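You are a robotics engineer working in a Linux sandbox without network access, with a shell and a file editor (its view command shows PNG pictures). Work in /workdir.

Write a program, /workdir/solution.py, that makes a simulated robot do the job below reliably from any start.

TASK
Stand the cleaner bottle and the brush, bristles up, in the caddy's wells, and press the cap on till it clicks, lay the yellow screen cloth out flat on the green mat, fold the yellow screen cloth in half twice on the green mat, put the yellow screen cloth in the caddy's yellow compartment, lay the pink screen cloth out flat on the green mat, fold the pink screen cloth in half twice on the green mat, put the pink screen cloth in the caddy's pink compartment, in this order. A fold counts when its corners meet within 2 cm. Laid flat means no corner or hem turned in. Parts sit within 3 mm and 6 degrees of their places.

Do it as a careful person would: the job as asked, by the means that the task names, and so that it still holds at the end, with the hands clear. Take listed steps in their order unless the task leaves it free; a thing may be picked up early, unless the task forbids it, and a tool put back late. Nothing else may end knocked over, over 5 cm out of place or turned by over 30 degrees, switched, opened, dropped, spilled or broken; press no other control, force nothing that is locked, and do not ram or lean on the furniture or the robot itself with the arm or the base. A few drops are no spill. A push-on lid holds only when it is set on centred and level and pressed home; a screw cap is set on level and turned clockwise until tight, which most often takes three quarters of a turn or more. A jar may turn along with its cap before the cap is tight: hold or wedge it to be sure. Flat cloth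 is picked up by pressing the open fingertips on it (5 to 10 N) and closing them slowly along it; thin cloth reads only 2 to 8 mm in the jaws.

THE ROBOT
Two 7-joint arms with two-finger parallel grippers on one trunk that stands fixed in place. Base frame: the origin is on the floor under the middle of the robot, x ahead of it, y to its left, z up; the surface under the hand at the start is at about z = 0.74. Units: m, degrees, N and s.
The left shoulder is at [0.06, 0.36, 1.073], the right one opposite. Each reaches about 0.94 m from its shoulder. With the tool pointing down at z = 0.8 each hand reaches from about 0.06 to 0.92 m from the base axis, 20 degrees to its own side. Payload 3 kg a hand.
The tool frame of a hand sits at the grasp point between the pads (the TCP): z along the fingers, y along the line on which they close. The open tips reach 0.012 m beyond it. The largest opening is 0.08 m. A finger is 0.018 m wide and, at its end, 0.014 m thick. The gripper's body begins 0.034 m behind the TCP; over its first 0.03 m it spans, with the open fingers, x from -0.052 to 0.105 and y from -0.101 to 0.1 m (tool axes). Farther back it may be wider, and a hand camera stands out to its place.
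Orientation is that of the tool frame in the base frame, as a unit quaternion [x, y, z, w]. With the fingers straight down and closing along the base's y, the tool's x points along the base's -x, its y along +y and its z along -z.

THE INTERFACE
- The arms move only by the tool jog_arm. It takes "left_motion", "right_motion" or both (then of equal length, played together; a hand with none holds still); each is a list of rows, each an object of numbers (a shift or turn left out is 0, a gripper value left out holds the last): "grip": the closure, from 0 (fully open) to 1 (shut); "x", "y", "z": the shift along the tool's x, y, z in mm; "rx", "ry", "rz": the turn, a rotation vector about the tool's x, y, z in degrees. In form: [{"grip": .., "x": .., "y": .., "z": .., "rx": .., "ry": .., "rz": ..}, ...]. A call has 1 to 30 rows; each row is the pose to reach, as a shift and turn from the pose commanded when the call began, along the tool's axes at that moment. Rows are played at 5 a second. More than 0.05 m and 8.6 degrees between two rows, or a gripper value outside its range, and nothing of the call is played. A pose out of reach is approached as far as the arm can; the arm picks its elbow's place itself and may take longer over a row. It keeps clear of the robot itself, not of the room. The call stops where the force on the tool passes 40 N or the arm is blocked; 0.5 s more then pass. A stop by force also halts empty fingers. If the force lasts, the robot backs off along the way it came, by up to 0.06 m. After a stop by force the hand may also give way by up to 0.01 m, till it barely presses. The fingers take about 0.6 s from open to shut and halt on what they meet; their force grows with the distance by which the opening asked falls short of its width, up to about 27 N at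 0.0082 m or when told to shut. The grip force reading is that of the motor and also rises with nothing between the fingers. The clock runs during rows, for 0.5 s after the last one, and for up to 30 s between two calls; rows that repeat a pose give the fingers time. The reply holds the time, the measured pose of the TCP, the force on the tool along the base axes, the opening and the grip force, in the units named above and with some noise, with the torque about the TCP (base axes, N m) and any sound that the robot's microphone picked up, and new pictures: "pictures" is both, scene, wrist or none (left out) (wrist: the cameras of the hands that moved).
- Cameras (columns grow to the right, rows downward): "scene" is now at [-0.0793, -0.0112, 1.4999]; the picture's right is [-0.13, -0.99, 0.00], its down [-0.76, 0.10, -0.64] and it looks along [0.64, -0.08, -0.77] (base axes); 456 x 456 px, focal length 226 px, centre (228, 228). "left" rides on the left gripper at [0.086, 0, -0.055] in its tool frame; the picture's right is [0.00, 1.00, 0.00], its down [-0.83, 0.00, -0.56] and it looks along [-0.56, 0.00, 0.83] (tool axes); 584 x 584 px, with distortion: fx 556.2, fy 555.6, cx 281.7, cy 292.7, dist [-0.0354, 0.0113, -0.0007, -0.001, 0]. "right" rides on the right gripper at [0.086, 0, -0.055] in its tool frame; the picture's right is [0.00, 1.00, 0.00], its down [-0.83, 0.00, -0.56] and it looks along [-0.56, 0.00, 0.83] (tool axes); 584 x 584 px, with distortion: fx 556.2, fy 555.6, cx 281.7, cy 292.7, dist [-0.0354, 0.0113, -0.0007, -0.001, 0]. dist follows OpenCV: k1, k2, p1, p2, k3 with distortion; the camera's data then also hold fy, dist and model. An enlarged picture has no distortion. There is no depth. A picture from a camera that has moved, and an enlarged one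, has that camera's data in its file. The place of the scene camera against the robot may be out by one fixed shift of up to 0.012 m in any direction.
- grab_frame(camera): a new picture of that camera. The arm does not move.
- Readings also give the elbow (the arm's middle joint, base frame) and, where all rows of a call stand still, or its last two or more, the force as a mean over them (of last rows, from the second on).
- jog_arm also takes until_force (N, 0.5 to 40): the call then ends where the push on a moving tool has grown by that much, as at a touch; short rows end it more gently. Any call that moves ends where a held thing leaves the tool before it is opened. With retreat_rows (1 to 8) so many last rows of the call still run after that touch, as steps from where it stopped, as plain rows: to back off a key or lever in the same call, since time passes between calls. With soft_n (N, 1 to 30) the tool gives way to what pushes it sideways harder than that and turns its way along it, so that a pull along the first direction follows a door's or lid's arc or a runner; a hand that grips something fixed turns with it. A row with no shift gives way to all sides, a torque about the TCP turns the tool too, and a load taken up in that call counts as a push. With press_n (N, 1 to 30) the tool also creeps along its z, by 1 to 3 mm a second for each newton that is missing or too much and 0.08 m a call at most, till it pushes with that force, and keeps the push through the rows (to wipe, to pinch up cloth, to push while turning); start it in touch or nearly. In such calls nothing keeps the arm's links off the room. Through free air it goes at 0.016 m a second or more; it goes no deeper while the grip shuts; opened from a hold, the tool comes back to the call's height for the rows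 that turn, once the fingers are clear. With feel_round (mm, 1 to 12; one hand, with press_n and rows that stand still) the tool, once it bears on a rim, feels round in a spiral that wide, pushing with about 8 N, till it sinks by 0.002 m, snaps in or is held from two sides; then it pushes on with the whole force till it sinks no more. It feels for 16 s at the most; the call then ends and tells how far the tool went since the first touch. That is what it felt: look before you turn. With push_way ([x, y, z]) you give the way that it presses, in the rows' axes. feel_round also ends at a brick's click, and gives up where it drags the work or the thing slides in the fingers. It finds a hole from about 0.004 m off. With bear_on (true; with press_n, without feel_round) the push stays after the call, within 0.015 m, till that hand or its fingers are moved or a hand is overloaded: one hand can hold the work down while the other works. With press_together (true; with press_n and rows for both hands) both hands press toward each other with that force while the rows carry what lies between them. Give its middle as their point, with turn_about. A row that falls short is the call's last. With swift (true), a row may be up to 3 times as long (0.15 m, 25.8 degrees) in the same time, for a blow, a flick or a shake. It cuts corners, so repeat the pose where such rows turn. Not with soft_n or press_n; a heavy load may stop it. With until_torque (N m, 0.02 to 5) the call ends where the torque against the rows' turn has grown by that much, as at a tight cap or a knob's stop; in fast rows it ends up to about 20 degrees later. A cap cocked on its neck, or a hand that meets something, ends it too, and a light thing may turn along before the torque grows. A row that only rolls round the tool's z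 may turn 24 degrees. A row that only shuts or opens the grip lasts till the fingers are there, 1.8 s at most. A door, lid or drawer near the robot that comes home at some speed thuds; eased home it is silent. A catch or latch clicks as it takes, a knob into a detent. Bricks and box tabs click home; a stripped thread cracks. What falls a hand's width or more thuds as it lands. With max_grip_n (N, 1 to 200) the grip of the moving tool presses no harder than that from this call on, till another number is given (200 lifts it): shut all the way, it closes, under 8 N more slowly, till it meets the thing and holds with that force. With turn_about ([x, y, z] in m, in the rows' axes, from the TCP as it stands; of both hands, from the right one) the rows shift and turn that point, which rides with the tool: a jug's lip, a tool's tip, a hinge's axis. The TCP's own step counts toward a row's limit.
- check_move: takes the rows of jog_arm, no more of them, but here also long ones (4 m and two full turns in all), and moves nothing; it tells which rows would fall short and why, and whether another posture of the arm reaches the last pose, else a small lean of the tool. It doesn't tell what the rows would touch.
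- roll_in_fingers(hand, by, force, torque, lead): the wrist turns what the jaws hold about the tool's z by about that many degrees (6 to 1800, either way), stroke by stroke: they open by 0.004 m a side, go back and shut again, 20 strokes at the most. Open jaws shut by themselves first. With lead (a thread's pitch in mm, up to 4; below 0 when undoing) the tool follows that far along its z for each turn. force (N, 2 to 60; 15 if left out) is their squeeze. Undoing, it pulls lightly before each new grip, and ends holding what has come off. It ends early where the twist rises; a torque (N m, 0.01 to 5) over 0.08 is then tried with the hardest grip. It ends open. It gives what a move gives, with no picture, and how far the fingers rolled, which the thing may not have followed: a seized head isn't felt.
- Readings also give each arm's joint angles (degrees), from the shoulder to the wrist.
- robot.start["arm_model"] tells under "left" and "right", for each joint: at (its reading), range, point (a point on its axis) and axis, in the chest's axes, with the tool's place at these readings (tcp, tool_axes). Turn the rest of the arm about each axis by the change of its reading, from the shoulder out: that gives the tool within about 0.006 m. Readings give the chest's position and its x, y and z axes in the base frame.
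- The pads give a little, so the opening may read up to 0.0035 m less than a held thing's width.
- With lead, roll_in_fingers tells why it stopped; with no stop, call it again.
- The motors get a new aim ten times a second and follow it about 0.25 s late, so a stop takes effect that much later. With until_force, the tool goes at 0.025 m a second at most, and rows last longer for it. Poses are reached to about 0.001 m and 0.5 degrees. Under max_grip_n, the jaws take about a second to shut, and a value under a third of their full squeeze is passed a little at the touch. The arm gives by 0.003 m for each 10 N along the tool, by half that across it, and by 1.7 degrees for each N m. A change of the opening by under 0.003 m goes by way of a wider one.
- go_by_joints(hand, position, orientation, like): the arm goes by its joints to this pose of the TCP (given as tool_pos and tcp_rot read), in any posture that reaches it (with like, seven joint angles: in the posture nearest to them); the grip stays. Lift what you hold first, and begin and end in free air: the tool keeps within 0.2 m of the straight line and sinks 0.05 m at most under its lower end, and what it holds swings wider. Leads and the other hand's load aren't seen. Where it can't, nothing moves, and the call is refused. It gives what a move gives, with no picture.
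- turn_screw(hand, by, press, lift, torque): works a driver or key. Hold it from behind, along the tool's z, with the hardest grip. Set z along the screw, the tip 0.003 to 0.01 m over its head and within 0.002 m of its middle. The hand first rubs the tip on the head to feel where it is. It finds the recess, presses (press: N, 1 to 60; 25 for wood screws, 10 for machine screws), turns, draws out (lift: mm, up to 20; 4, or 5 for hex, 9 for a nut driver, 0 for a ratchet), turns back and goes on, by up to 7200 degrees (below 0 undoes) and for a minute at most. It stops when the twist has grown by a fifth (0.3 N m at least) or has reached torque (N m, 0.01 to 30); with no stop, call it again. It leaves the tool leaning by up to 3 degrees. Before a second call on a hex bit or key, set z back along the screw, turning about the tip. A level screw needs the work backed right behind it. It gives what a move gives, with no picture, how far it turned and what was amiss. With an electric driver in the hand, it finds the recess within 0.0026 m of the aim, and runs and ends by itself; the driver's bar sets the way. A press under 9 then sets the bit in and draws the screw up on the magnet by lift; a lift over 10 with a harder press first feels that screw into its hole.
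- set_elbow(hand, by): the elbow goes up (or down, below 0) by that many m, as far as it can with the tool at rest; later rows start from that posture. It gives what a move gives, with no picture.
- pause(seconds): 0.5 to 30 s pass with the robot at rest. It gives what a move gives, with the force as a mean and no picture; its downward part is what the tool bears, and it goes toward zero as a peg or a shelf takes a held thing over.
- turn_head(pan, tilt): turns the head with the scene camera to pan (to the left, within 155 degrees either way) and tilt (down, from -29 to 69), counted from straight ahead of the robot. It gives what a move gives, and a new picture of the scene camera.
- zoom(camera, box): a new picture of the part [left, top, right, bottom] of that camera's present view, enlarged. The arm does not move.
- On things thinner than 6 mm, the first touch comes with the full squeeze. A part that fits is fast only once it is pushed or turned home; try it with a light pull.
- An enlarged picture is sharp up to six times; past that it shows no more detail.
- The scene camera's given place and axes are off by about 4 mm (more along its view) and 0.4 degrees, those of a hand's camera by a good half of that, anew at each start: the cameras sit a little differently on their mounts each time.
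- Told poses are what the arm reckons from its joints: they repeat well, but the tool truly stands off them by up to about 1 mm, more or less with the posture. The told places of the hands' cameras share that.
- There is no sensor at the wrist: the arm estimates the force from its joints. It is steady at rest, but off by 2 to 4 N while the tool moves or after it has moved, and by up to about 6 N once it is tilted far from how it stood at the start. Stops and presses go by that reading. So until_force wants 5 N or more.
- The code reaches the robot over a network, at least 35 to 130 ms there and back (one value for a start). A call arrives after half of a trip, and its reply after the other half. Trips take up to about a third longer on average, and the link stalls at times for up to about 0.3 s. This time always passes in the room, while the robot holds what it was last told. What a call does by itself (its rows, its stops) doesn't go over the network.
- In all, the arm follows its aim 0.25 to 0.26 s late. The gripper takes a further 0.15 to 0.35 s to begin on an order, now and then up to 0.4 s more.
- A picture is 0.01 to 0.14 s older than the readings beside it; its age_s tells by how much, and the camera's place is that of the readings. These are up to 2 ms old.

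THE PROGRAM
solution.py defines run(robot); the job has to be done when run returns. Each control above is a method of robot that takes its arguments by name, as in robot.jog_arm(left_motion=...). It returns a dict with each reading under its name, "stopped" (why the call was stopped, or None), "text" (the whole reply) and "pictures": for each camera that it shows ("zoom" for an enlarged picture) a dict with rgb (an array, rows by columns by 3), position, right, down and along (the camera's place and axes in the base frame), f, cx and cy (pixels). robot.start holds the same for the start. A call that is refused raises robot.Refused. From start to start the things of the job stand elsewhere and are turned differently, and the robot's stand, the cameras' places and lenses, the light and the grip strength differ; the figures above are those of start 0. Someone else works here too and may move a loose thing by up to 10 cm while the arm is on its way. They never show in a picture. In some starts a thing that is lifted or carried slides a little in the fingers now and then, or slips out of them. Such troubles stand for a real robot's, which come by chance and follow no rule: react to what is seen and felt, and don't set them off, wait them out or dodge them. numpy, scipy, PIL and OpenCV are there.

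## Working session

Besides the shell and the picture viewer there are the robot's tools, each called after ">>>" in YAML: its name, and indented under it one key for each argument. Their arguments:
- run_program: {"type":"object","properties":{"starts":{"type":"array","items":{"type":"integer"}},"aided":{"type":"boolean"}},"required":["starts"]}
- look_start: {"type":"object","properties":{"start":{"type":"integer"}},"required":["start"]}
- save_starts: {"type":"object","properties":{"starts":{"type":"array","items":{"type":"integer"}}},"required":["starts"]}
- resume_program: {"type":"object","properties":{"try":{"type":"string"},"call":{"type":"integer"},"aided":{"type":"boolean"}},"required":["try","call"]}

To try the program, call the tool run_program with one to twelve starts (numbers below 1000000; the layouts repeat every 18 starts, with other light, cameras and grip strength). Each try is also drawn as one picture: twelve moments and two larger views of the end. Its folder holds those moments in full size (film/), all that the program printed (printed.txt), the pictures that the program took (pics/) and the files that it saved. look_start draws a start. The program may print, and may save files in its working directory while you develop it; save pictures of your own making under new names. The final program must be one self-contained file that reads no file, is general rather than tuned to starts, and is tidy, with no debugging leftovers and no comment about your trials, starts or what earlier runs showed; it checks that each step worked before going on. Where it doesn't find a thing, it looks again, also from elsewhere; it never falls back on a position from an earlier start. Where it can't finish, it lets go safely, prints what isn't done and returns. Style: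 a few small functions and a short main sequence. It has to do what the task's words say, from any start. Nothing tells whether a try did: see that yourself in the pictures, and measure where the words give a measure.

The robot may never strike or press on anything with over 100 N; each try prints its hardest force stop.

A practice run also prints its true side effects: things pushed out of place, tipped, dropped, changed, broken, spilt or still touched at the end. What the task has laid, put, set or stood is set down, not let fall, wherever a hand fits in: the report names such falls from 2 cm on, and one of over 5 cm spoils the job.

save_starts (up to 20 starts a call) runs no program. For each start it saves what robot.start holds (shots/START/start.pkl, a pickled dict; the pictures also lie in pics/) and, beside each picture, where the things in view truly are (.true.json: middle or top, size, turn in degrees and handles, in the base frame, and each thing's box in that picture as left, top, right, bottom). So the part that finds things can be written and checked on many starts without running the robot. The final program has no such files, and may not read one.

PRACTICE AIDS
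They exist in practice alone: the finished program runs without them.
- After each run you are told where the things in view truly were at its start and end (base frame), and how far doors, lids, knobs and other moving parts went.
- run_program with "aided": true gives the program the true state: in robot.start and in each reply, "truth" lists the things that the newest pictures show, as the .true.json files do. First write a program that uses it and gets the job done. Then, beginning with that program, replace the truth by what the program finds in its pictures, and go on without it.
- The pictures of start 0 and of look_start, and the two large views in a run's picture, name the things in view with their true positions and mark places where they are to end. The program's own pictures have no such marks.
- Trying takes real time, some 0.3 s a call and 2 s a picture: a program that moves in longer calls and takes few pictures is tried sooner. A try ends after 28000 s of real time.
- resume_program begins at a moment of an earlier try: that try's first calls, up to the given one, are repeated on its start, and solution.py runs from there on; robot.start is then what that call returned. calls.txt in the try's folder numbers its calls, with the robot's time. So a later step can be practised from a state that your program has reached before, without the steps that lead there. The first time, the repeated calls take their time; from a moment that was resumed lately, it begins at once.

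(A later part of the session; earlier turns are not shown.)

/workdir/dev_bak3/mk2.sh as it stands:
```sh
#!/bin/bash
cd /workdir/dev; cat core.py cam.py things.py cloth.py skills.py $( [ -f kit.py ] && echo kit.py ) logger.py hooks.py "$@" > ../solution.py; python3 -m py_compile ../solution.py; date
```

View /workdir/view/a.png

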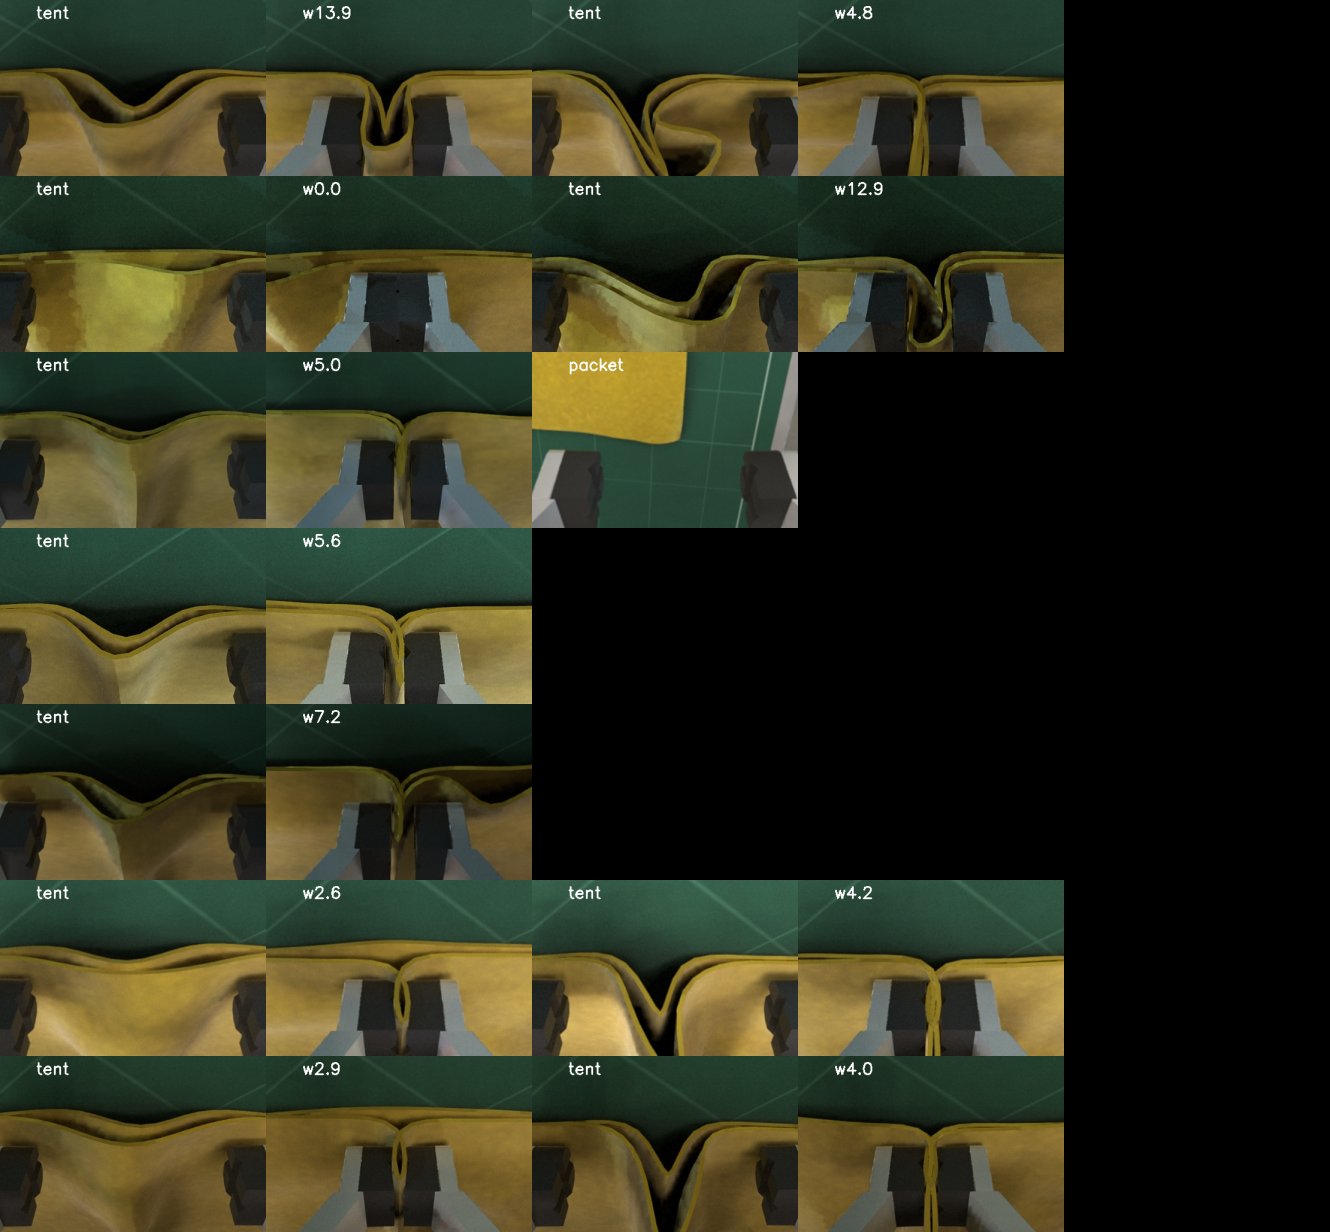

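```bash
cd /workdir; ls; wc -l dev/*.py | tail -50; cat dev/mk2.sh; cat dev/main.py
```

```text
__pycache__
dev
dev_bak3
dev_bak4
dev_bak5
pics
runs
shots
solution.py
start0
view
    68 dev/e6.py
    25 dev/e7.py
    11 dev/e8.py
    13 dev/e9.py
    21 dev/f1.py
    21 dev/f2.py
    48 dev/f3.py
   186 dev/fold.py
    14 dev/folds.py
    12 dev/g1.py
    25 dev/h1.py
    13 dev/h2.py
    16 dev/h3.py
    32 dev/h4.py
    30 dev/h5.py
    42 dev/h6.py
    59 dev/h7.py
    77 dev/hooks.py
    26 dev/k0.py
    20 dev/k1.py
    20 dev/k2.py
    17 dev/k3.py
   148 dev/kit.py
    18 dev/known.py
     2 dev/known_gen.py
   122 dev/lib0.py
    27 dev/logger.py
    30 dev/main.py
    96 dev/mock.py
     4 dev/n.py
     9 dev/notes.py
    20 dev/off.py
    25 dev/p1.py
    18 dev/post.py
    68 dev/prim0.py
    20 dev/rel.py
    10 dev/rep.py
    11 dev/seq.py
    14 dev/sheet.py
    15 dev/showlog.py
   486 dev/skills.py
     8 dev/snaps.py
   135 dev/things.py
    13 dev/tl.py
     3 dev/v0.py
     6 dev/v1.py
     2 dev/var_gen.py
    57 dev/vis0.py
    31 dev/x1.py
  3016 total
#!/bin/bash
cd /workdir/dev; cat core.py cam.py things.py cloth.py skills.py fold.py kit.py logger.py hooks.py "$@" > ../solution.py; python3 -m py_compile ../solution.py; date


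# ---------------------------------------------------------------- the job

def put_away_cloths(bench, name, waiting=None):
    bench.other = waiting and move_aside(bench, waiting)
    put_away(bench, name)


def run(robot):
    robot = Logged(robot)
    vary(robot)
    bench = Bench(robot)
    steps = [('finding the mat and the caddy', Bench.find_bearings),
             ('standing the bottle in its well', stand_in_well, BOTTLE),
             ('standing the brush in its well', stand_in_well, BRUSH),
             ('pressing the cap on', press_cap_on),
             ('folding the yellow cloth and putting it away', put_away_cloths, 'yellow', 'pink'),
             ('folding the pink cloth and putting it away', put_away_cloths, 'pink')]
    try:
        while steps:
            _, step, *arguments = steps[0]
            step(bench, *arguments)
            note(bench, 'DONE', steps[0][0][:24], round(bench.state['time']))
            dump(bench)
            steps.pop(0)
    except (Failed, robot.Refused) as trouble:
        print(f'Stopped: {trouble}. Not done:', '; '.join(step[0] for step in steps))
    show(bench, {}, 'end')
    bench.move({hand: [(KEEP, KEEP, max(bench.pose(hand)[2], 1.0))] for hand in SIDE}, opening=0.08)
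```

```bash
cd /workdir; cat dev/core.py
```

```text
from collections import namedtuple
from itertools import combinations, permutations, product

import numpy as np
import cv2
from scipy.ndimage import gaussian_filter1d, map_coordinates, maximum_filter1d
from scipy.optimize import minimize
from scipy.spatial.transform import Rotation as Rot

TABLE = 0.74
TOUCH = TABLE + 0.0125      # TCP height at which the fingertips meet the mat
SIDE = {'left': 1, 'right': -1}
KEEP = float('nan')
GIVE = 0.00035      # of a pressing arm, in m per N


class Failed(Exception):
    """A step that could not be done."""


def other_hand(hand):
    return 'left' if hand == 'right' else 'right'


def unit(v):
    return v / (np.linalg.norm(v, axis=-1, keepdims=True) + 1e-12)


def cross(a, b):
    return a[..., 0] * b[..., 1] - a[..., 1] * b[..., 0]


def perp(v):
    return np.array([-v[1], v[0]])


def heading(v):
    return np.degrees(np.arctan2(v[1], v[0]))


def towards(angle):
    return np.array([np.cos(np.radians(angle)), np.sin(np.radians(angle))])


def wrap(angle, middle=0.0, period=360.0):
    return (angle - middle + period / 2) % period - period / 2 + middle


def dist(a, b):
    return float(np.linalg.norm(np.asarray(a)[:2] - np.asarray(b)[:2]))


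def attitude(yaw, pitch=0.0, roll=0.0):
    """Fingers down, the hand camera looking towards yaw; pitch leans the hand over to the camera's side."""
    return Rot.from_euler('ZYX', [yaw, -pitch, roll], degrees=True) * Rot.from_quat([0, 1, 0, 0])


class Arms:
    """Moves the hands through poses (x, y, z, yaw, pitch, roll) in the base frame."""

    def __init__(self, robot):
        self.robot, self.state, self.sounds = robot, robot.start, ''
        self.aims = {hand: self.measured(hand) for hand in SIDE}

    def measured(self, hand):
        turn = Rot.from_quat(self.state[hand + '_tcp_rot']) * Rot.from_quat([0, 1, 0, 0]).inv()
        yaw, pitch, roll = turn.as_euler('ZYX', degrees=True)
        return np.array([*self.state[hand + '_tool_pos'], wrap(yaw, -80 * SIDE[hand]), -pitch, roll])

    def pose(self, hand):
        return self.aims[hand].copy()

    def width(self, hand):
        return self.state[hand + '_width']

    def play(self, paths, openings=None, **options):
        """One call through a pose a row. Rows count from the commanded pose, so that is kept track of."""
        for hand, path in paths.items():
            origin, back = self.aims[hand][:3], attitude(*self.aims[hand][3:]).inv()
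            steps = [(*back.apply(q[:3] - origin) * 1000, *(back * attitude(*q[3:])).as_rotvec(degrees=True)) for q in path]
            rows = options[hand + '_motion'] = [dict(zip(('x', 'y', 'z', 'rx', 'ry', 'rz'), map(float, s))) for s in steps]
            for row, opening in zip(rows, (openings or {}).get(hand, ())):
                row.update({} if opening is None else {'grip': float(np.clip(1 - opening / 0.08, 0, 1))})
        self.state = self.robot.jog_arm(**{name: value for name, value in options.items() if value is not None})
        self.sounds += str(self.state.get('heard') or '')
        for hand in SIDE:
            aim, now = np.array(paths[hand][-1] if hand in paths else self.aims[hand]), self.measured(hand)
            if 'press_n' in options or options.get('pictures') or hand not in paths:
                aim[:3] = now[:3] - (0, 0, GIVE * options.get('press_n', 0) * (hand in paths))
            astray = np.linalg.norm(aim[:3] - now[:3]) > 0.009 or abs(aim[3:] - now[3:]).max() > 2
            self.aims[hand] = now if astray or self.state['stopped'] and hand in paths else aim
        return self.state

    def move(self, goals, speed=0.23, smooth=1, opening=None, pictures=None, **options):
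        """goals: hand -> waypoints, KEEP or a missing value holding the last. smooth averages rows against swinging."""
        ways, most = {}, max(map(len, goals.values()))
        for hand, points in goals.items():
            way = [self.pose(hand)]
            for point in [*points, *[()] * (most - len(points))]:
                q = np.r_[point, [KEEP] * (6 - len(point))]
                way.append(np.where(np.isnan(q), way[-1], q))
            ways[hand] = np.array(way)
        steps = [np.diff(way, axis=0) for way in ways.values()]
        seconds = np.max([np.maximum(np.linalg.norm(d[:, :3], axis=1) / speed, np.linalg.norm(d[:, 3:], axis=1) / 38)
                          for d in steps], axis=0)
        knots = np.r_[0, np.cumsum(seconds + 1e-6)]
        times = np.linspace(0, knots[-1], int(np.ceil(knots[-1] / 0.2)) + 1)[1:]
        paths, still = {}, 2 if pictures else 0
        for hand, way in ways.items():
            path = np.array([np.interp(times, knots, column) for column in way.T]).T
            path = np.vstack([way[:1]] * (smooth - 1) + [path] + [way[-1:]] * (smooth - 1 + still))
            paths[hand] = np.array([path[i:i + smooth].mean(axis=0) for i in range(len(path) - smooth + 1)])
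        count = len(times) + smooth - 1 + still
        for first in range(0, count, 30):
            reply = self.play({hand: path[first:first + 30] for hand, path in paths.items()}, dict.fromkeys(paths, [opening] * 30),
                              pictures=pictures if first + 30 >= count else None, **options)
            if reply['stopped']:
                break
        return reply

    def is_at(self, hand, pose):
        off = np.nan_to_num(self.pose(hand)[:len(pose)] - pose)
        return np.linalg.norm(off[:3]) < 0.006 and all(abs(off[3:]) < 4)

    def go(self, poses, **options):
        """Takes the hands to their poses, one after the other if they get in each other's way. True if they are there."""
        self.move({hand: [pose] for hand, pose in poses.items()}, **options)
        for hand in [*poses, *poses]:
            if not self.is_at(hand, poses[hand]):
                self.move({hand: [poses[hand]]}, **options)
        return all(self.is_at(hand, pose) for hand, pose in poses.items())
```

```bash
cd /workdir; cat dev/skills.py
```

```text
# ---------------------------------------------------------------- the work place

SHOULDER = {hand: np.array([0.06, 0.36 * side, 1.073]) for hand, side in SIDE.items()}
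ELBOW_UP = [10, 10, 0, 125, 0, 55, -80]     # joint angles


def view_pose(centre, height, yaw, pitch=-30):
    """The hand pose whose camera looks at a point of the table from that height."""
    turn = attitude(yaw, pitch)
    along = turn.apply([-0.56, 0, 0.83])
    camera = np.array([*centre[:2], TABLE]) + along * height / along[2]
    return (*(camera - turn.apply([0.086, 0, -0.055])), yaw, pitch, 0)


def strain(hand, place):
    """By how much a pose, or a place on the table, lies beyond the reach of a hand."""
    pose = np.r_[place, (0, 0, TOUCH, 0, 0, 0)[len(place):]]
    axis = attitude(*pose[3:]).apply(UP) if pose[4:].any() else -UP
    wrist = pose[:3] - 0.207 * axis - SHOULDER[hand]
    stretch = np.hypot(np.linalg.norm(np.cross(wrist, axis)) - 0.088, wrist @ axis) - 0.711
    return max(stretch, 0.24 - dist(pose, SHOULDER[hand]), 0.27 - pose[0])


def in_reach(hand, place):
    return strain(hand, place) < 0


def pair(middle, angle, gap, z, pitch=0):
    """Poses of two hands side by side, cameras outward, the pair facing angle."""
    return {hand: (*(middle + side * towards(angle + 90) * gap / 2), z, angle - 90 * side, pitch, 0)
            for hand, side in SIDE.items()}


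def leaning(poses, ahead, roll):
    """The same poses with the fingers pointing that many degrees ahead."""
    return {hand: (*pose[:5], roll * np.sign(towards(pose[3] + 90) @ ahead)) for hand, pose in poses.items()}


def in_turn(*pairs):
    return {hand: [poses[hand] for poses in pairs] for hand in SIDE}


def pair_angle(left, right):
    return wrap(heading(np.subtract(left[:2], right[:2])) - 90)


def lean(gap):
    """Hands that work close together lean apart."""
    return float(np.clip((0.16 - gap) * 250, 0, 15))


class Bench(Arms):
    """The arms together with what has been found out about the work place."""

    def __init__(self, robot):
        super().__init__(robot)
        self.errors = {}        # of the hand cameras' mounts
        self.mat = None         # near edge, far edge, left edge
        self.caddy = None       # x, y, and the heading from the yellow to the pink compartment
        self.places = {}        # where each part and cloth was last seen or put
        self.other = None       # outline of the cloth that waits its turn

    def picture(self, hand):
        return corrected(self.state['pictures'][hand], self.errors.get(hand, np.zeros(6)))

    def calibrate(self, centre):
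        views = []
        for turn, height, pitch in ((50, 0.3, 0), (0, 0.47, -8), (-50, 0.3, 0)):
            self.move({hand: [view_pose(centre, height, turn - 90 * side, pitch)] for hand, side in SIDE.items()},
                      smooth=2, opening=0.08, pictures='wrist')
            views += [(hand, self.state['pictures'][hand]) for hand in SIDE]
        self.errors = mount_errors(views, centre)

    def find_bearings(self):
        """Finds the mat and the caddy with the head's camera, then more closely with those of the hands."""
        pic = self.state['pictures']['scene']
        for pan in (0, -25, 25, None):
            self.mat = mat_bounds(pic, (0.65, 0), 0.75)
            self.caddy, match = caddy_pose(pic, (0.65, -0.15), 0.5)
            if self.mat is not None and match > 0.25:
                break
            if pan is None:
                raise Failed('the mat and the caddy are not to be seen')
            self.move({hand: [(0.45, 0.6 * side, 1.1)] for hand, side in SIDE.items()})
            pic = self.robot.turn_head(pan=pan, tilt=48)['pictures']['scene']
        near, right, left = self.room()
        for name in COMPARTMENTS:
            ring = self.outline_in(pic, name, (near + 0.2, left))
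            self.places[name] = np.array([near + 0.2, left]) if ring is None else ring.mean(axis=0)
        self.calibrate(np.array([near + 0.15, right + 0.14]))
        end = ((self.mat[0] + self.mat[1]) / 2, self.mat[2] - 0.2)
        self.move({'left': [view_pose(end, 0.6, -90)], 'right': [self.rest_pose('right')]}, pictures='wrist')
        closer = mat_bounds(self.picture('left'), end, 0.33)
        if closer is not None:
            self.mat = np.where(abs(closer - self.mat) < 0.04, closer, self.mat)

    def look_at_caddy(self, *first_view):
        """Finds the caddy anew with the right hand's camera from (height, yaw, pitch), and gives the picture."""
        self.untwist()
        self.park('left')
        for view in (first_view, (0.58, 90, -10), (0.58, 45, -10)):
            self.move({'right': [view_pose(self.caddy, *view)]}, opening=0.08, pictures='wrist')
            pic = self.picture('right')
            caddy, match = caddy_pose(pic, self.caddy, 0.3)
            if match > 0.4:
                self.caddy = caddy
                return balanced(pic, caddy)
        raise Failed('the caddy is not to be seen')

    def well(self, part):
        return in_caddy(self.caddy, part.well)

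    def caddy_corners(self, margin=0.0):
        return in_caddy(self.caddy, rectangle((0, 0), 0.195 + margin, 0.128 + margin))

    def room(self):
        """The free part of the mat: its near, right and left bounds."""
        return max(self.mat[0] + 0.02, 0.38), self.caddy_corners()[:, 1].max() + 0.04, self.mat[2] - 0.16

    def placed(self, figure):
        """The shift that brings a figure into the free part of the mat, as near to both arms as may be."""
        near, right, left = self.room()
        low, high = np.min(figure, axis=0), np.max(figure, axis=0)
        return np.array([near - low[0], max(right - low[1], min(-(low[1] + high[1]) / 2, left - high[1]))])

    def rest_pose(self, hand):
        y = self.room()[1] - 0.2 if hand == 'right' else self.room()[1] + 0.35
        return (0.53, y, 1.03, -90 * SIDE[hand], 0, 0)

    def park(self, hand):
        if not self.is_at(hand, self.rest_pose(hand)):
            self.move({hand: [self.rest_pose(hand)]})

    def untwist(self):
        """Sets right an empty arm whose elbow has wandered aside, before it meets a joint's limit or the other arm."""
        for hand in SIDE:
            joints, pose = self.state[hand + '_joint angles'], self.rest_pose(hand)
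            if abs(joints[2]) > 25 or joints[3] < 20:
                self.move({hand: [(KEEP, KEEP, max(self.pose(hand)[2], 1.0))]})
                try:
                    self.state = self.robot.go_by_joints(hand=hand, position=[float(v) for v in pose[:3]], like=ELBOW_UP,
                                                         orientation=attitude(*pose[3:]).as_quat().tolist())
                except self.robot.Refused as why:
                    note(self, 'REFUSED', hand, joints, why)
                self.aims[hand] = self.measured(hand)

    def outline_in(self, pic, name, centre):
        """The largest outline of a colour on the mat to the left of the caddy."""
        self.plan = plan = Plan(pic, centre, 0.36, TABLE + 0.002)
        bounds = [(self.mat[0] - 0.03, self.caddy[1]), (self.mat[1] + 0.1, self.mat[2] + 0.03)]
        within = cv2.rectangle(np.zeros(plan.rgb.shape[:2], np.uint8), *plan.pixels(bounds).tolist(), 1, -1)
        cv2.fillPoly(within, [plan.pixels(self.caddy_corners(-0.005))], 0)
        return largest(plan, cv2.morphologyEx(colour(plan.rgb, name), cv2.MORPH_CLOSE, np.ones((3, 3), np.uint8)) & within)

    def cloth_outline(self, name, centre, height):
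        """The cloth's outline as the left hand's camera sees it from above, and whether it is seen whole."""
        views = [view_pose(centre + 0.1 * height * towards(yaw), height, yaw) for yaw in (-90, -115, -140, -165)]
        self.untwist()
        self.move({'left': [min(views, key=lambda view: max(strain('left', view), -0.04))], 'right': [self.rest_pose('right')]},
                  opening=0.08, pictures='wrist')
        pic = self.picture('left')
        ring = self.outline_in(pic, name, centre)
        if ring is None:
            return None, False
        u, v = project(pic, np.c_[ring, np.full(len(ring), TABLE)]).T
        across = abs(u - pic['cx'])
        return ring, not np.any((across > 274) | (v < 6) | (v > 576) | ((v > 420) & (across > 188)))

    def find_cloth(self, name, height=0.52):
        """The cloth's outline, looked for where it should be and then all over the mat. None if it is not there."""
        near, right, left = self.room()
        others = [np.array([x, y]) for y in (left, right + 0.1) for x in (near + 0.28, near + 0.1)]
        centre = self.places[name]
        for _ in range(7):
            ring, whole = self.cloth_outline(name, np.array([np.clip(centre[0], 0.42, 0.74), centre[1]]), height)
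            if whole or ring is None and not others:
                break
            centre, height = others.pop(0) if ring is None else (ring.min(axis=0) + ring.max(axis=0)) / 2, 0.58
        if ring is not None:
            self.places[name] = ring.mean(axis=0)
            seen(self, name, ring)
        return ring

    def cloth_in_caddy(self, name):
        plan = Plan(self.look_at_caddy(0.47, 90, -26), self.caddy, 0.28, FLOOR + 0.004)
        within = cv2.fillPoly(np.zeros(plan.rgb.shape[:2], np.uint8), [plan.pixels(self.caddy_corners(0.03))], 1)
        ring = largest(plan, cv2.morphologyEx(colour(plan.rgb, name) & within, cv2.MORPH_OPEN, disc(19)))
        seen(self, name, ring, plan)
        return ring

    def on_mat(self, points, margin):
        return all(self.mat[0] - margin < x < self.mat[1] + margin and y < self.mat[2] + margin for x, y in points)

    def can_pinch(self, hand, spot):
        fingers = [spot.at + towards(spot.across) * offset for offset in (-0.04, 0, 0.04)]
        blocks = [self.caddy_corners(0.008)] + ([] if self.other is None else [self.other])
        return (in_reach(hand, spot.at) and in_reach(hand, spot.at + spot.shift) and self.on_mat(fingers, 0.014)
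                and all(depth_in(block, finger) < -0.012 for block in blocks for finger in fingers))

    def can_hold(self, spots):
        left, right = spots['left'].at, spots['right'].at
        angle, gap = pair_angle(left, right), dist(left, right)
        yaws = [wrap(spots[hand].across + 90, angle - 90 * side, 180) for hand, side in SIDE.items()]
        twist = max(abs(yaw - angle + 90 * side) for yaw, side in zip(yaws, SIDE.values()))
        return (abs(angle) < (62 if gap > 0.2 else 50) and gap > 0.095 + 0.002 * twist
                and all(abs(yaw + 80 * side) < 90 for yaw, side in zip(yaws, SIDE.values()))
                and all(self.can_pinch(hand, spot) for hand, spot in spots.items()))


# ---------------------------------------------------------------- handling cloth

def slide(bench, shifts, first, last, step, force):
    """Presses the fingertips on the cloth and takes them from one opening to another, each hand shifting along."""
    ends = {hand: bench.pose(hand)[:2] + shift for hand, shift in shifts.items()}
    firsts = dict.fromkeys(shifts, first)
    for _ in range(3):
        counts = {hand: int(abs(last - opening) / step + 0.5) for hand, opening in firsts.items()}
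        rows = np.arange(-5, max(counts.values()) + 2)
        paths, openings = {}, {}
        for hand, end in ends.items():
            pose, parts = bench.pose(hand), np.clip(rows / max(counts[hand], 1), 0, 1)
            paths[hand] = np.array([[*(pose[:2] + part * (end - pose[:2])), *pose[2:]] for part in parts])
            if dist(end, pose) < 0.001 * counts[hand]:
                paths[hand][-2::-2, 3] += 0.6      # a row without any motion would wait for the fingers
            openings[hand] = [None] * 5 + list(np.linspace(firsts[hand], last, counts[hand] + 1)[1:])
        if not bench.play(paths, openings, press_n=force, max_grip_n=200, pictures=P.get('slidepics'))['stopped']:
            break
        firsts = {hand: bench.width(hand) for hand in shifts}
        if all(abs(opening - last) < 0.005 for opening in firsts.values()):
            break


def squeeze(bench, hands, rise, ease=0.003):
    """Eases the fingertips off the mat, shuts them and lifts. Cloth that is squeezed and pressed at once rears up."""
    eased = {hand: np.r_[bench.pose(hand)[:2], bench.measured(hand)[2] + ease, bench.pose(hand)[3:]] for hand in hands}
    paths = {hand: [pose + (0, 0, rise * part, 0, 0, 0) for part in (0, 0, 0, 0.3, 1)] for hand, pose in eased.items()}
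    for openings in ([None, 0], [0], [0]):
        if not bench.play(paths, dict.fromkeys(hands, openings), max_grip_n=P['grip'], pictures=P.get('slidepics'))['stopped']:
            break


def holding(bench, hands):
    return [hand for hand in hands if bench.width(hand) > 0.0009]


def hover(bench, spots, span):
    """Brings the open hands over their spots. True if they get there."""
    angle, pitch = 0, 0
    if len(spots) == 2:
        angle, pitch = pair_angle(spots['left'].at, spots['right'].at), lean(dist(spots['left'].at, spots['right'].at))
    for hand in set(SIDE) - set(spots):
        bench.park(hand)
    yaws = {hand: wrap(spot.across + 90, angle - (90 if len(spots) == 2 else 80) * SIDE[hand], 180) for hand, spot in spots.items()}
    return bench.go({hand: (*spot.at, TOUCH + 0.07, yaws[hand], pitch, 0) for hand, spot in spots.items()}, opening=span, max_grip_n=200)


def pinch(bench, spots, span=SPAN, force=7, rise=0.025, step=0.008, ajar=0.013):
    """Presses the open fingertips on the cloth, closes them slowly and lifts a little. True if every hand has cloth."""
    bench.move({hand: [(*spot.at, TOUCH + 0.008)] for hand, spot in spots.items()}, speed=0.16)
    slide(bench, {hand: spot.shift * (1 - ajar / span) for hand, spot in spots.items()}, span, ajar, step, force)
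    squeeze(bench, spots, rise)
    return len(holding(bench, spots)) == len(spots)


def smooth_out(bench, shifts, span, force):
    """Opens the fingers while they press on the cloth, which spreads what they had pinched up, and lifts them."""
    slide(bench, shifts, 0, span, span / 5, force)
    bench.move({hand: [(KEEP, KEEP, TOUCH + 0.08)] for hand in shifts})


def put_back(bench, spots, span=SPAN):
    if all(dist(bench.pose(hand), spot.at + spot.shift) < 0.02 and bench.pose(hand)[2] < TOUCH + 0.05
           for hand, spot in spots.items()):
        bench.move({hand: [(KEEP, KEEP, TOUCH + 0.005)] for hand in spots}, speed=0.08)
        smooth_out(bench, {hand: -spot.shift for hand, spot in spots.items()}, span, 7)


def let_down(bench):
    """Sets down the cloth that still hangs from a hand, and gives its new middle."""
    near, right, left = bench.room()
    for hand in holding(bench, [hand for hand in SIDE if bench.width(hand) < 0.03]):
        other = other_hand(hand)
        x, y = near + 0.12, right + (0.34 if hand == 'left' else 0.06)
        bench.move({hand: [(KEEP, KEEP, 1.1), (x, y - 0.25 * SIDE[hand], 1.1), (x, y, TOUCH + 0.012)],
                    other: [(KEEP, KEEP, 1.1), bench.rest_pose(other), ()]}, smooth=3)
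        bench.move({hand: [()]}, opening=0.06)
        bench.move({hand: [(KEEP, KEEP, TOUCH + 0.08)]})
    return np.array([near + 0.12, right + 0.2])


def drag_out(bench, ring, first, last, skip=0):
    """Lifts the cloth by one tip and draws it along the mat from first to last. Gives its new middle."""
    middle = ring.mean(axis=0)
    ranked = sorted(tips(ring), key=lambda tip: -tip.corner - 4 * dist(tip.at, middle))
    spots = [spot for tip in ranked for spot in tip_spots(tip)] + [edge_spot(ring, i) for i in range(0, len(ring), 20)]
    choices = [(hand, spot) for hand in SIDE for spot in spots if bench.can_pinch(hand, spot)]
    if not choices:
        raise Failed('no part of the cloth can be reached')
    hand, spot = choices[skip % len(choices)]
    show(bench, {hand: spot}, 'drag')
    if not (hover(bench, {hand: spot}, SPAN) and pinch(bench, {hand: spot})):
        note(bench, 'MISS', bench.width(hand))
        put_back(bench, {hand: spot})
        return None
    if hand == 'right':
        return let_down(bench)
    over = middle if in_reach(hand, middle) else spot.at
    bench.move({hand: [(*over, 1.0), (*over, 1.16), (*first, 1.16, -90)]}, smooth=4)
    bench.move({hand: [(*(first + 0.36 * (last - first)), 1.04), (*(first + 0.87 * (last - first)), 0.81),
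                       (*last, TOUCH + 0.01)]}, speed=0.19, smooth=3)
    bench.move({hand: [()]}, opening=0.06)
    bench.move({hand: [(KEEP, KEEP, TOUCH + 0.08)]})
    return (first + last) / 2


def lay_course(bench, hold, gap, top):
    """Where a held cloth is laid: the pair's angle, the way of the drag, its length and end, and the cloth's middle."""
    held = pair_angle(hold.spots['left'].at, hold.spots['right'].at)
    way = -1 if hold.body is None or hold.body @ towards(held) > 0 else 1
    side = SIDE.get(hold.corner_hand, 1)
    courses = []
    for angle in (35 * side, 0) if hold.corner_hand and hold.length < 0.17 else (0,):
        ahead, across = way * towards(angle), side * towards(angle + 90)
        if hold.body is None:
            figure = [across * (gap / 2 + 0.03), -across * (gap / 2 + 0.03), ahead * 0.08, -ahead * 0.22]
        else:
            corner = across * (gap / 2 + 0.014) + ahead * 0.085
            figure = [corner - a * across - b * ahead for a in (0, min(gap + 0.07, SIZE)) for b in (0, SIZE)]
        end = bench.placed(figure)
        runs = [run for run in np.arange(0.1, top - TABLE, 0.01)
                if all(in_reach(hand, pose) for hand, pose in pair(end - ahead * run, angle, gap, top).items())]
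        runs *= all(in_reach(hand, pose) for hand, pose in pair(end + ahead * 0.04, angle, gap, TOUCH).items())
        courses.append((angle, ahead, max(runs, default=0.1), end, end + (np.min(figure, axis=0) + np.max(figure, axis=0)) / 2))
    return max(courses, key=lambda course: min(course[2], 0.27))


def spread(bench, hold, span):
    """Lifts the cloth in two hands, pulls it taut and lays it down with its body trailing. Gives its new middle."""
    spots = {hand: widened(spot, span) for hand, spot in hold.spots.items()}
    draw(bench)
    if not (hover(bench, spots, span) and pinch(bench, spots, span, ajar=P['ajar'])):
        note(bench, 'MISS', bench.width('left'), bench.width('right'))
        put_back(bench, spots, span)
        return None
    left, right = bench.pose('left')[:2], bench.pose('right')[:2]
    gap = dist(left, right)
    pitch, top = lean(gap), 1.04 if hold.length > 0.22 and hold.body is not None else 1.1
    angle, ahead, run, end, middle = lay_course(bench, hold, max(gap, hold.length), top)
    start, over = end - ahead * run, (left + right) / 2 + (0 if hold.body is None else 0.08 * hold.body)
    bench.move(in_turn(pair(over, pair_angle(left, right), gap, 0.97, pitch), pair(start, angle, gap, top, pitch)), smooth=4)
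    if len(holding(bench, SIDE)) == 2:
        bench.move(in_turn(pair(start, angle, max(gap, hold.length) + 0.05, top, pitch)), speed=0.025, until_force=5)
    note(bench, 'gap', round(gap, 3), round(dist(bench.pose('left'), bench.pose('right')), 3), 'run', round(run, 2), bench.width('left'), bench.width('right'))
    gap = dist(bench.pose('left'), bench.pose('right')) - P['loose']
    low = TOUCH + P['h']
    course = [(run, top), (0.66 * run, TABLE + 0.72 * (top - TABLE)), (0.08, 0.81), (0.03, low), (0, low)]
    if len(holding(bench, SIDE)) == 2:
        bench.move(in_turn(*[leaning(pair(end - ahead * back, angle, gap, z, pitch), ahead, P['tilt'] * (z < 0.85)) for back, z in course]), speed=0.16, smooth=4, pictures=P['pics'])
    if len(holding(bench, SIDE)) < 2:
        note(bench, 'LOST', bench.width('left'), bench.width('right'))
        return let_down(bench)
    end = end - ahead * P['back']
    bench.move(in_turn(leaning(pair(end, angle, gap, TOUCH + 0.005, pitch), ahead, P['tilt']),
                       pair(end + ahead * 0.003, angle, gap, TOUCH + 0.002, pitch)), speed=0.04, pictures=P['pics'])
    note(bench, 'down', bench.pose('left')[:2].round(3).tolist(), bench.pose('right')[:2].round(3).tolist(), ahead.round(2).tolist())
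    smooth_out(bench, {hand: ahead * 0.05 + side * towards(angle + 90) * P['apart'] for hand, side in SIDE.items()}, 0.08, 5)
    return middle


def nip(bench, at, yaw, span, shift, roll=0):
    """A pinch of the right hand, which leans away from the caddy's wells. True if it has cloth."""
    above = (*at, TOUCH + 0.14, yaw, -12, roll)
    bench.park('left')
    if not bench.go({'right': above}, opening=span, max_grip_n=200):
        return False
    bench.move({'right': [(*at, TOUCH + 0.014)]})
    slide(bench, {'right': shift}, span, 0.012, 0.004, 5)
    squeeze(bench, ['right'], 0.004, 0.002)
    return bool(holding(bench, ['right']))


def fetch_back(bench, name):
    """Takes a cloth out of the caddy and lays it on the mat."""
    for attempt in range(4):
        ring = bench.cloth_in_caddy(name)
        if ring is None:
            return
        show(bench, {}, 'fetch')
        places = [in_caddy(bench.caddy, np.add(middle, offset)) for middle in COMPARTMENTS.values()
                  for offset in product((-0.035, 0, 0.035), (0, 0.03, 0.06))]
        at = sorted(places, key=lambda place: -depth_in(ring, place))[attempt]
        if nip(bench, at, bench.caddy[2] + 90, 0.06, np.zeros(2)):
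            bench.places[name] = let_down(bench)
            return
        bench.move({'right': [(KEEP, KEEP, TOUCH + 0.14)]})


def on_the_mat(bench, name):
    """The cloth's outline on the mat; it is fetched if it lies in the caddy."""
    ring = bench.find_cloth(name)
    if ring is None:
        fetch_back(bench, name)
        ring = bench.find_cloth(name)
    if ring is None:
        raise Failed(f'the {name} cloth is not to be found')
    return ring


def turn_on_mat(bench, ring, angle):
    """Turns the cloth about its middle under the open fingertips and shifts it within reach. Gives its new middle."""
    middle = centre_of(ring)
    turned = (ring - middle) @ np.array([towards(angle), towards(angle + 90)])
    goal = bench.placed(turned)
    pivot = np.maximum(goal, (goal[0], bench.room()[1] + np.linalg.norm(turned, axis=1).max() - 0.04))
    bench.park('right')
    if bench.go({'left': (*middle, TOUCH + 0.07, -85 - angle / 2, 0, 0)}, opening=0.08):
        bench.move({'left': [(KEEP, KEEP, TOUCH + 0.008)]}, speed=0.16)
        bench.play({'left': [bench.pose('left')] * 5}, press_n=5)
        bench.move({'left': [pivot, (*pivot, KEEP, -85 + angle / 2), goal]}, speed=0.08, press_n=5)
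        bench.move({'left': [(KEEP, KEEP, TOUCH + 0.08)]})
    return goal


def ranked_holds(ring, crosswise, tried):
    """All ways to take the cloth in two hands, the best first. tried: the way into the cloth from a hem that was of no use."""
    found = tips(ring)
    holds = [*corner_holds(ring, found), *hem_holds(ring, found), *(cross_holds(ring, found) if crosswise else ())]
    holds = [hold._replace(worth=hold.worth * 0.4) if hold.body is not None and hold.body @ tried > 0.7 else hold for hold in holds]
    return sorted((hold for hold in holds if hold.worth > 0.11), key=lambda hold: -hold.worth)


def worth_turning(ring, best, handy):
    """Whether a hem that the hands can't get at promises much more than the best one that they can."""
    return (best.body is not None and best.worth > max(0.6, 1.3 * handy[0].worth if handy else 0)
            and depth_in(ring, centre_of(ring)) > 0.055 and in_reach('left', centre_of(ring)))


def lay_flat(bench, name):
    """Opens the cloth out step by step until it lies flat where it can be folded. Gives its corners."""
    misses, stalls, widest, crosswise, turned, laid = 0, 0, 0, True, False, np.zeros(2)
    for step in range(P['rounds']):
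        ring = on_the_mat(bench, name)
        corners = quad(ring)
        if has_shape(ring, SIZE, SIZE, 0.011 + P['slack'] * step) and bench.on_mat(corners, 0.004) and first_creases(bench, corners):
            return corners
        if area(ring) > widest + 0.002:
            stalls, widest = 0, area(ring)
        elif not misses and not turned:
            stalls += 1
        holds = ranked_holds(ring, crosswise, laid * (stalls > 0)) if misses < 4 and stalls < 4 else []
        handy = [hold for hold in holds if bench.can_hold(hold.spots)]
        turned = bool(holds) and not turned and worth_turning(ring, holds[0], handy)
        if turned:
            show(bench, holds[0].spots, f'turn{-heading(holds[0].body):.0f}')
            bench.places[name], laid = turn_on_mat(bench, ring, -heading(holds[0].body)), np.zeros(2)
            continue
        if handy:
            hold = handy[min(misses // 2, len(handy) - 1)]
            show(bench, hold.spots, f'{"x" if hold.body is None else "h" if hold.corner_hand else "c"}{hold.worth:.1f}')
            middle = spread(bench, hold, SPAN + 0.014 * (misses % 2))
            laid = np.zeros(2) if hold.body is None or middle is None else np.array([np.sign(hold.body[0]), 0])
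        else:
            near, right, left = bench.room()
            first = np.array([near + 0.1, max(right + 0.02, -0.16)])
            middle = drag_out(bench, ring, first, np.array([near + 0.1, min(first[1] + 0.42, left + 0.08)]), misses)
            widest = 0
        misses = misses + 1 if middle is None else 0
        if middle is not None:
            bench.places[name], crosswise = middle, not handy or hold.body is not None
    raise Failed(f'the {name} cloth does not come to lie flat')


def move_aside(bench, name):
    """Gathers the cloth that has to wait at the mat's far left if it is in the other's way."""
    near, right, left = bench.room()
    x, y = min(bench.mat[1] - 0.1, 0.8), bench.mat[2] - 0.085
    for attempt in range(3):
        ring = on_the_mat(bench, name)
        if attempt == 2 or not np.any((ring[:, 0] < near + 0.33) & (ring[:, 1] < min(right + 0.38, left - 0.04))):
            break
        if drag_out(bench, ring, np.array([x - 0.08, y]), np.array([x + 0.02, y]), attempt) is not None:
            bench.places[name] = np.array([x - 0.04, y])
    show(bench, {}, 'aside')
    return ring
```

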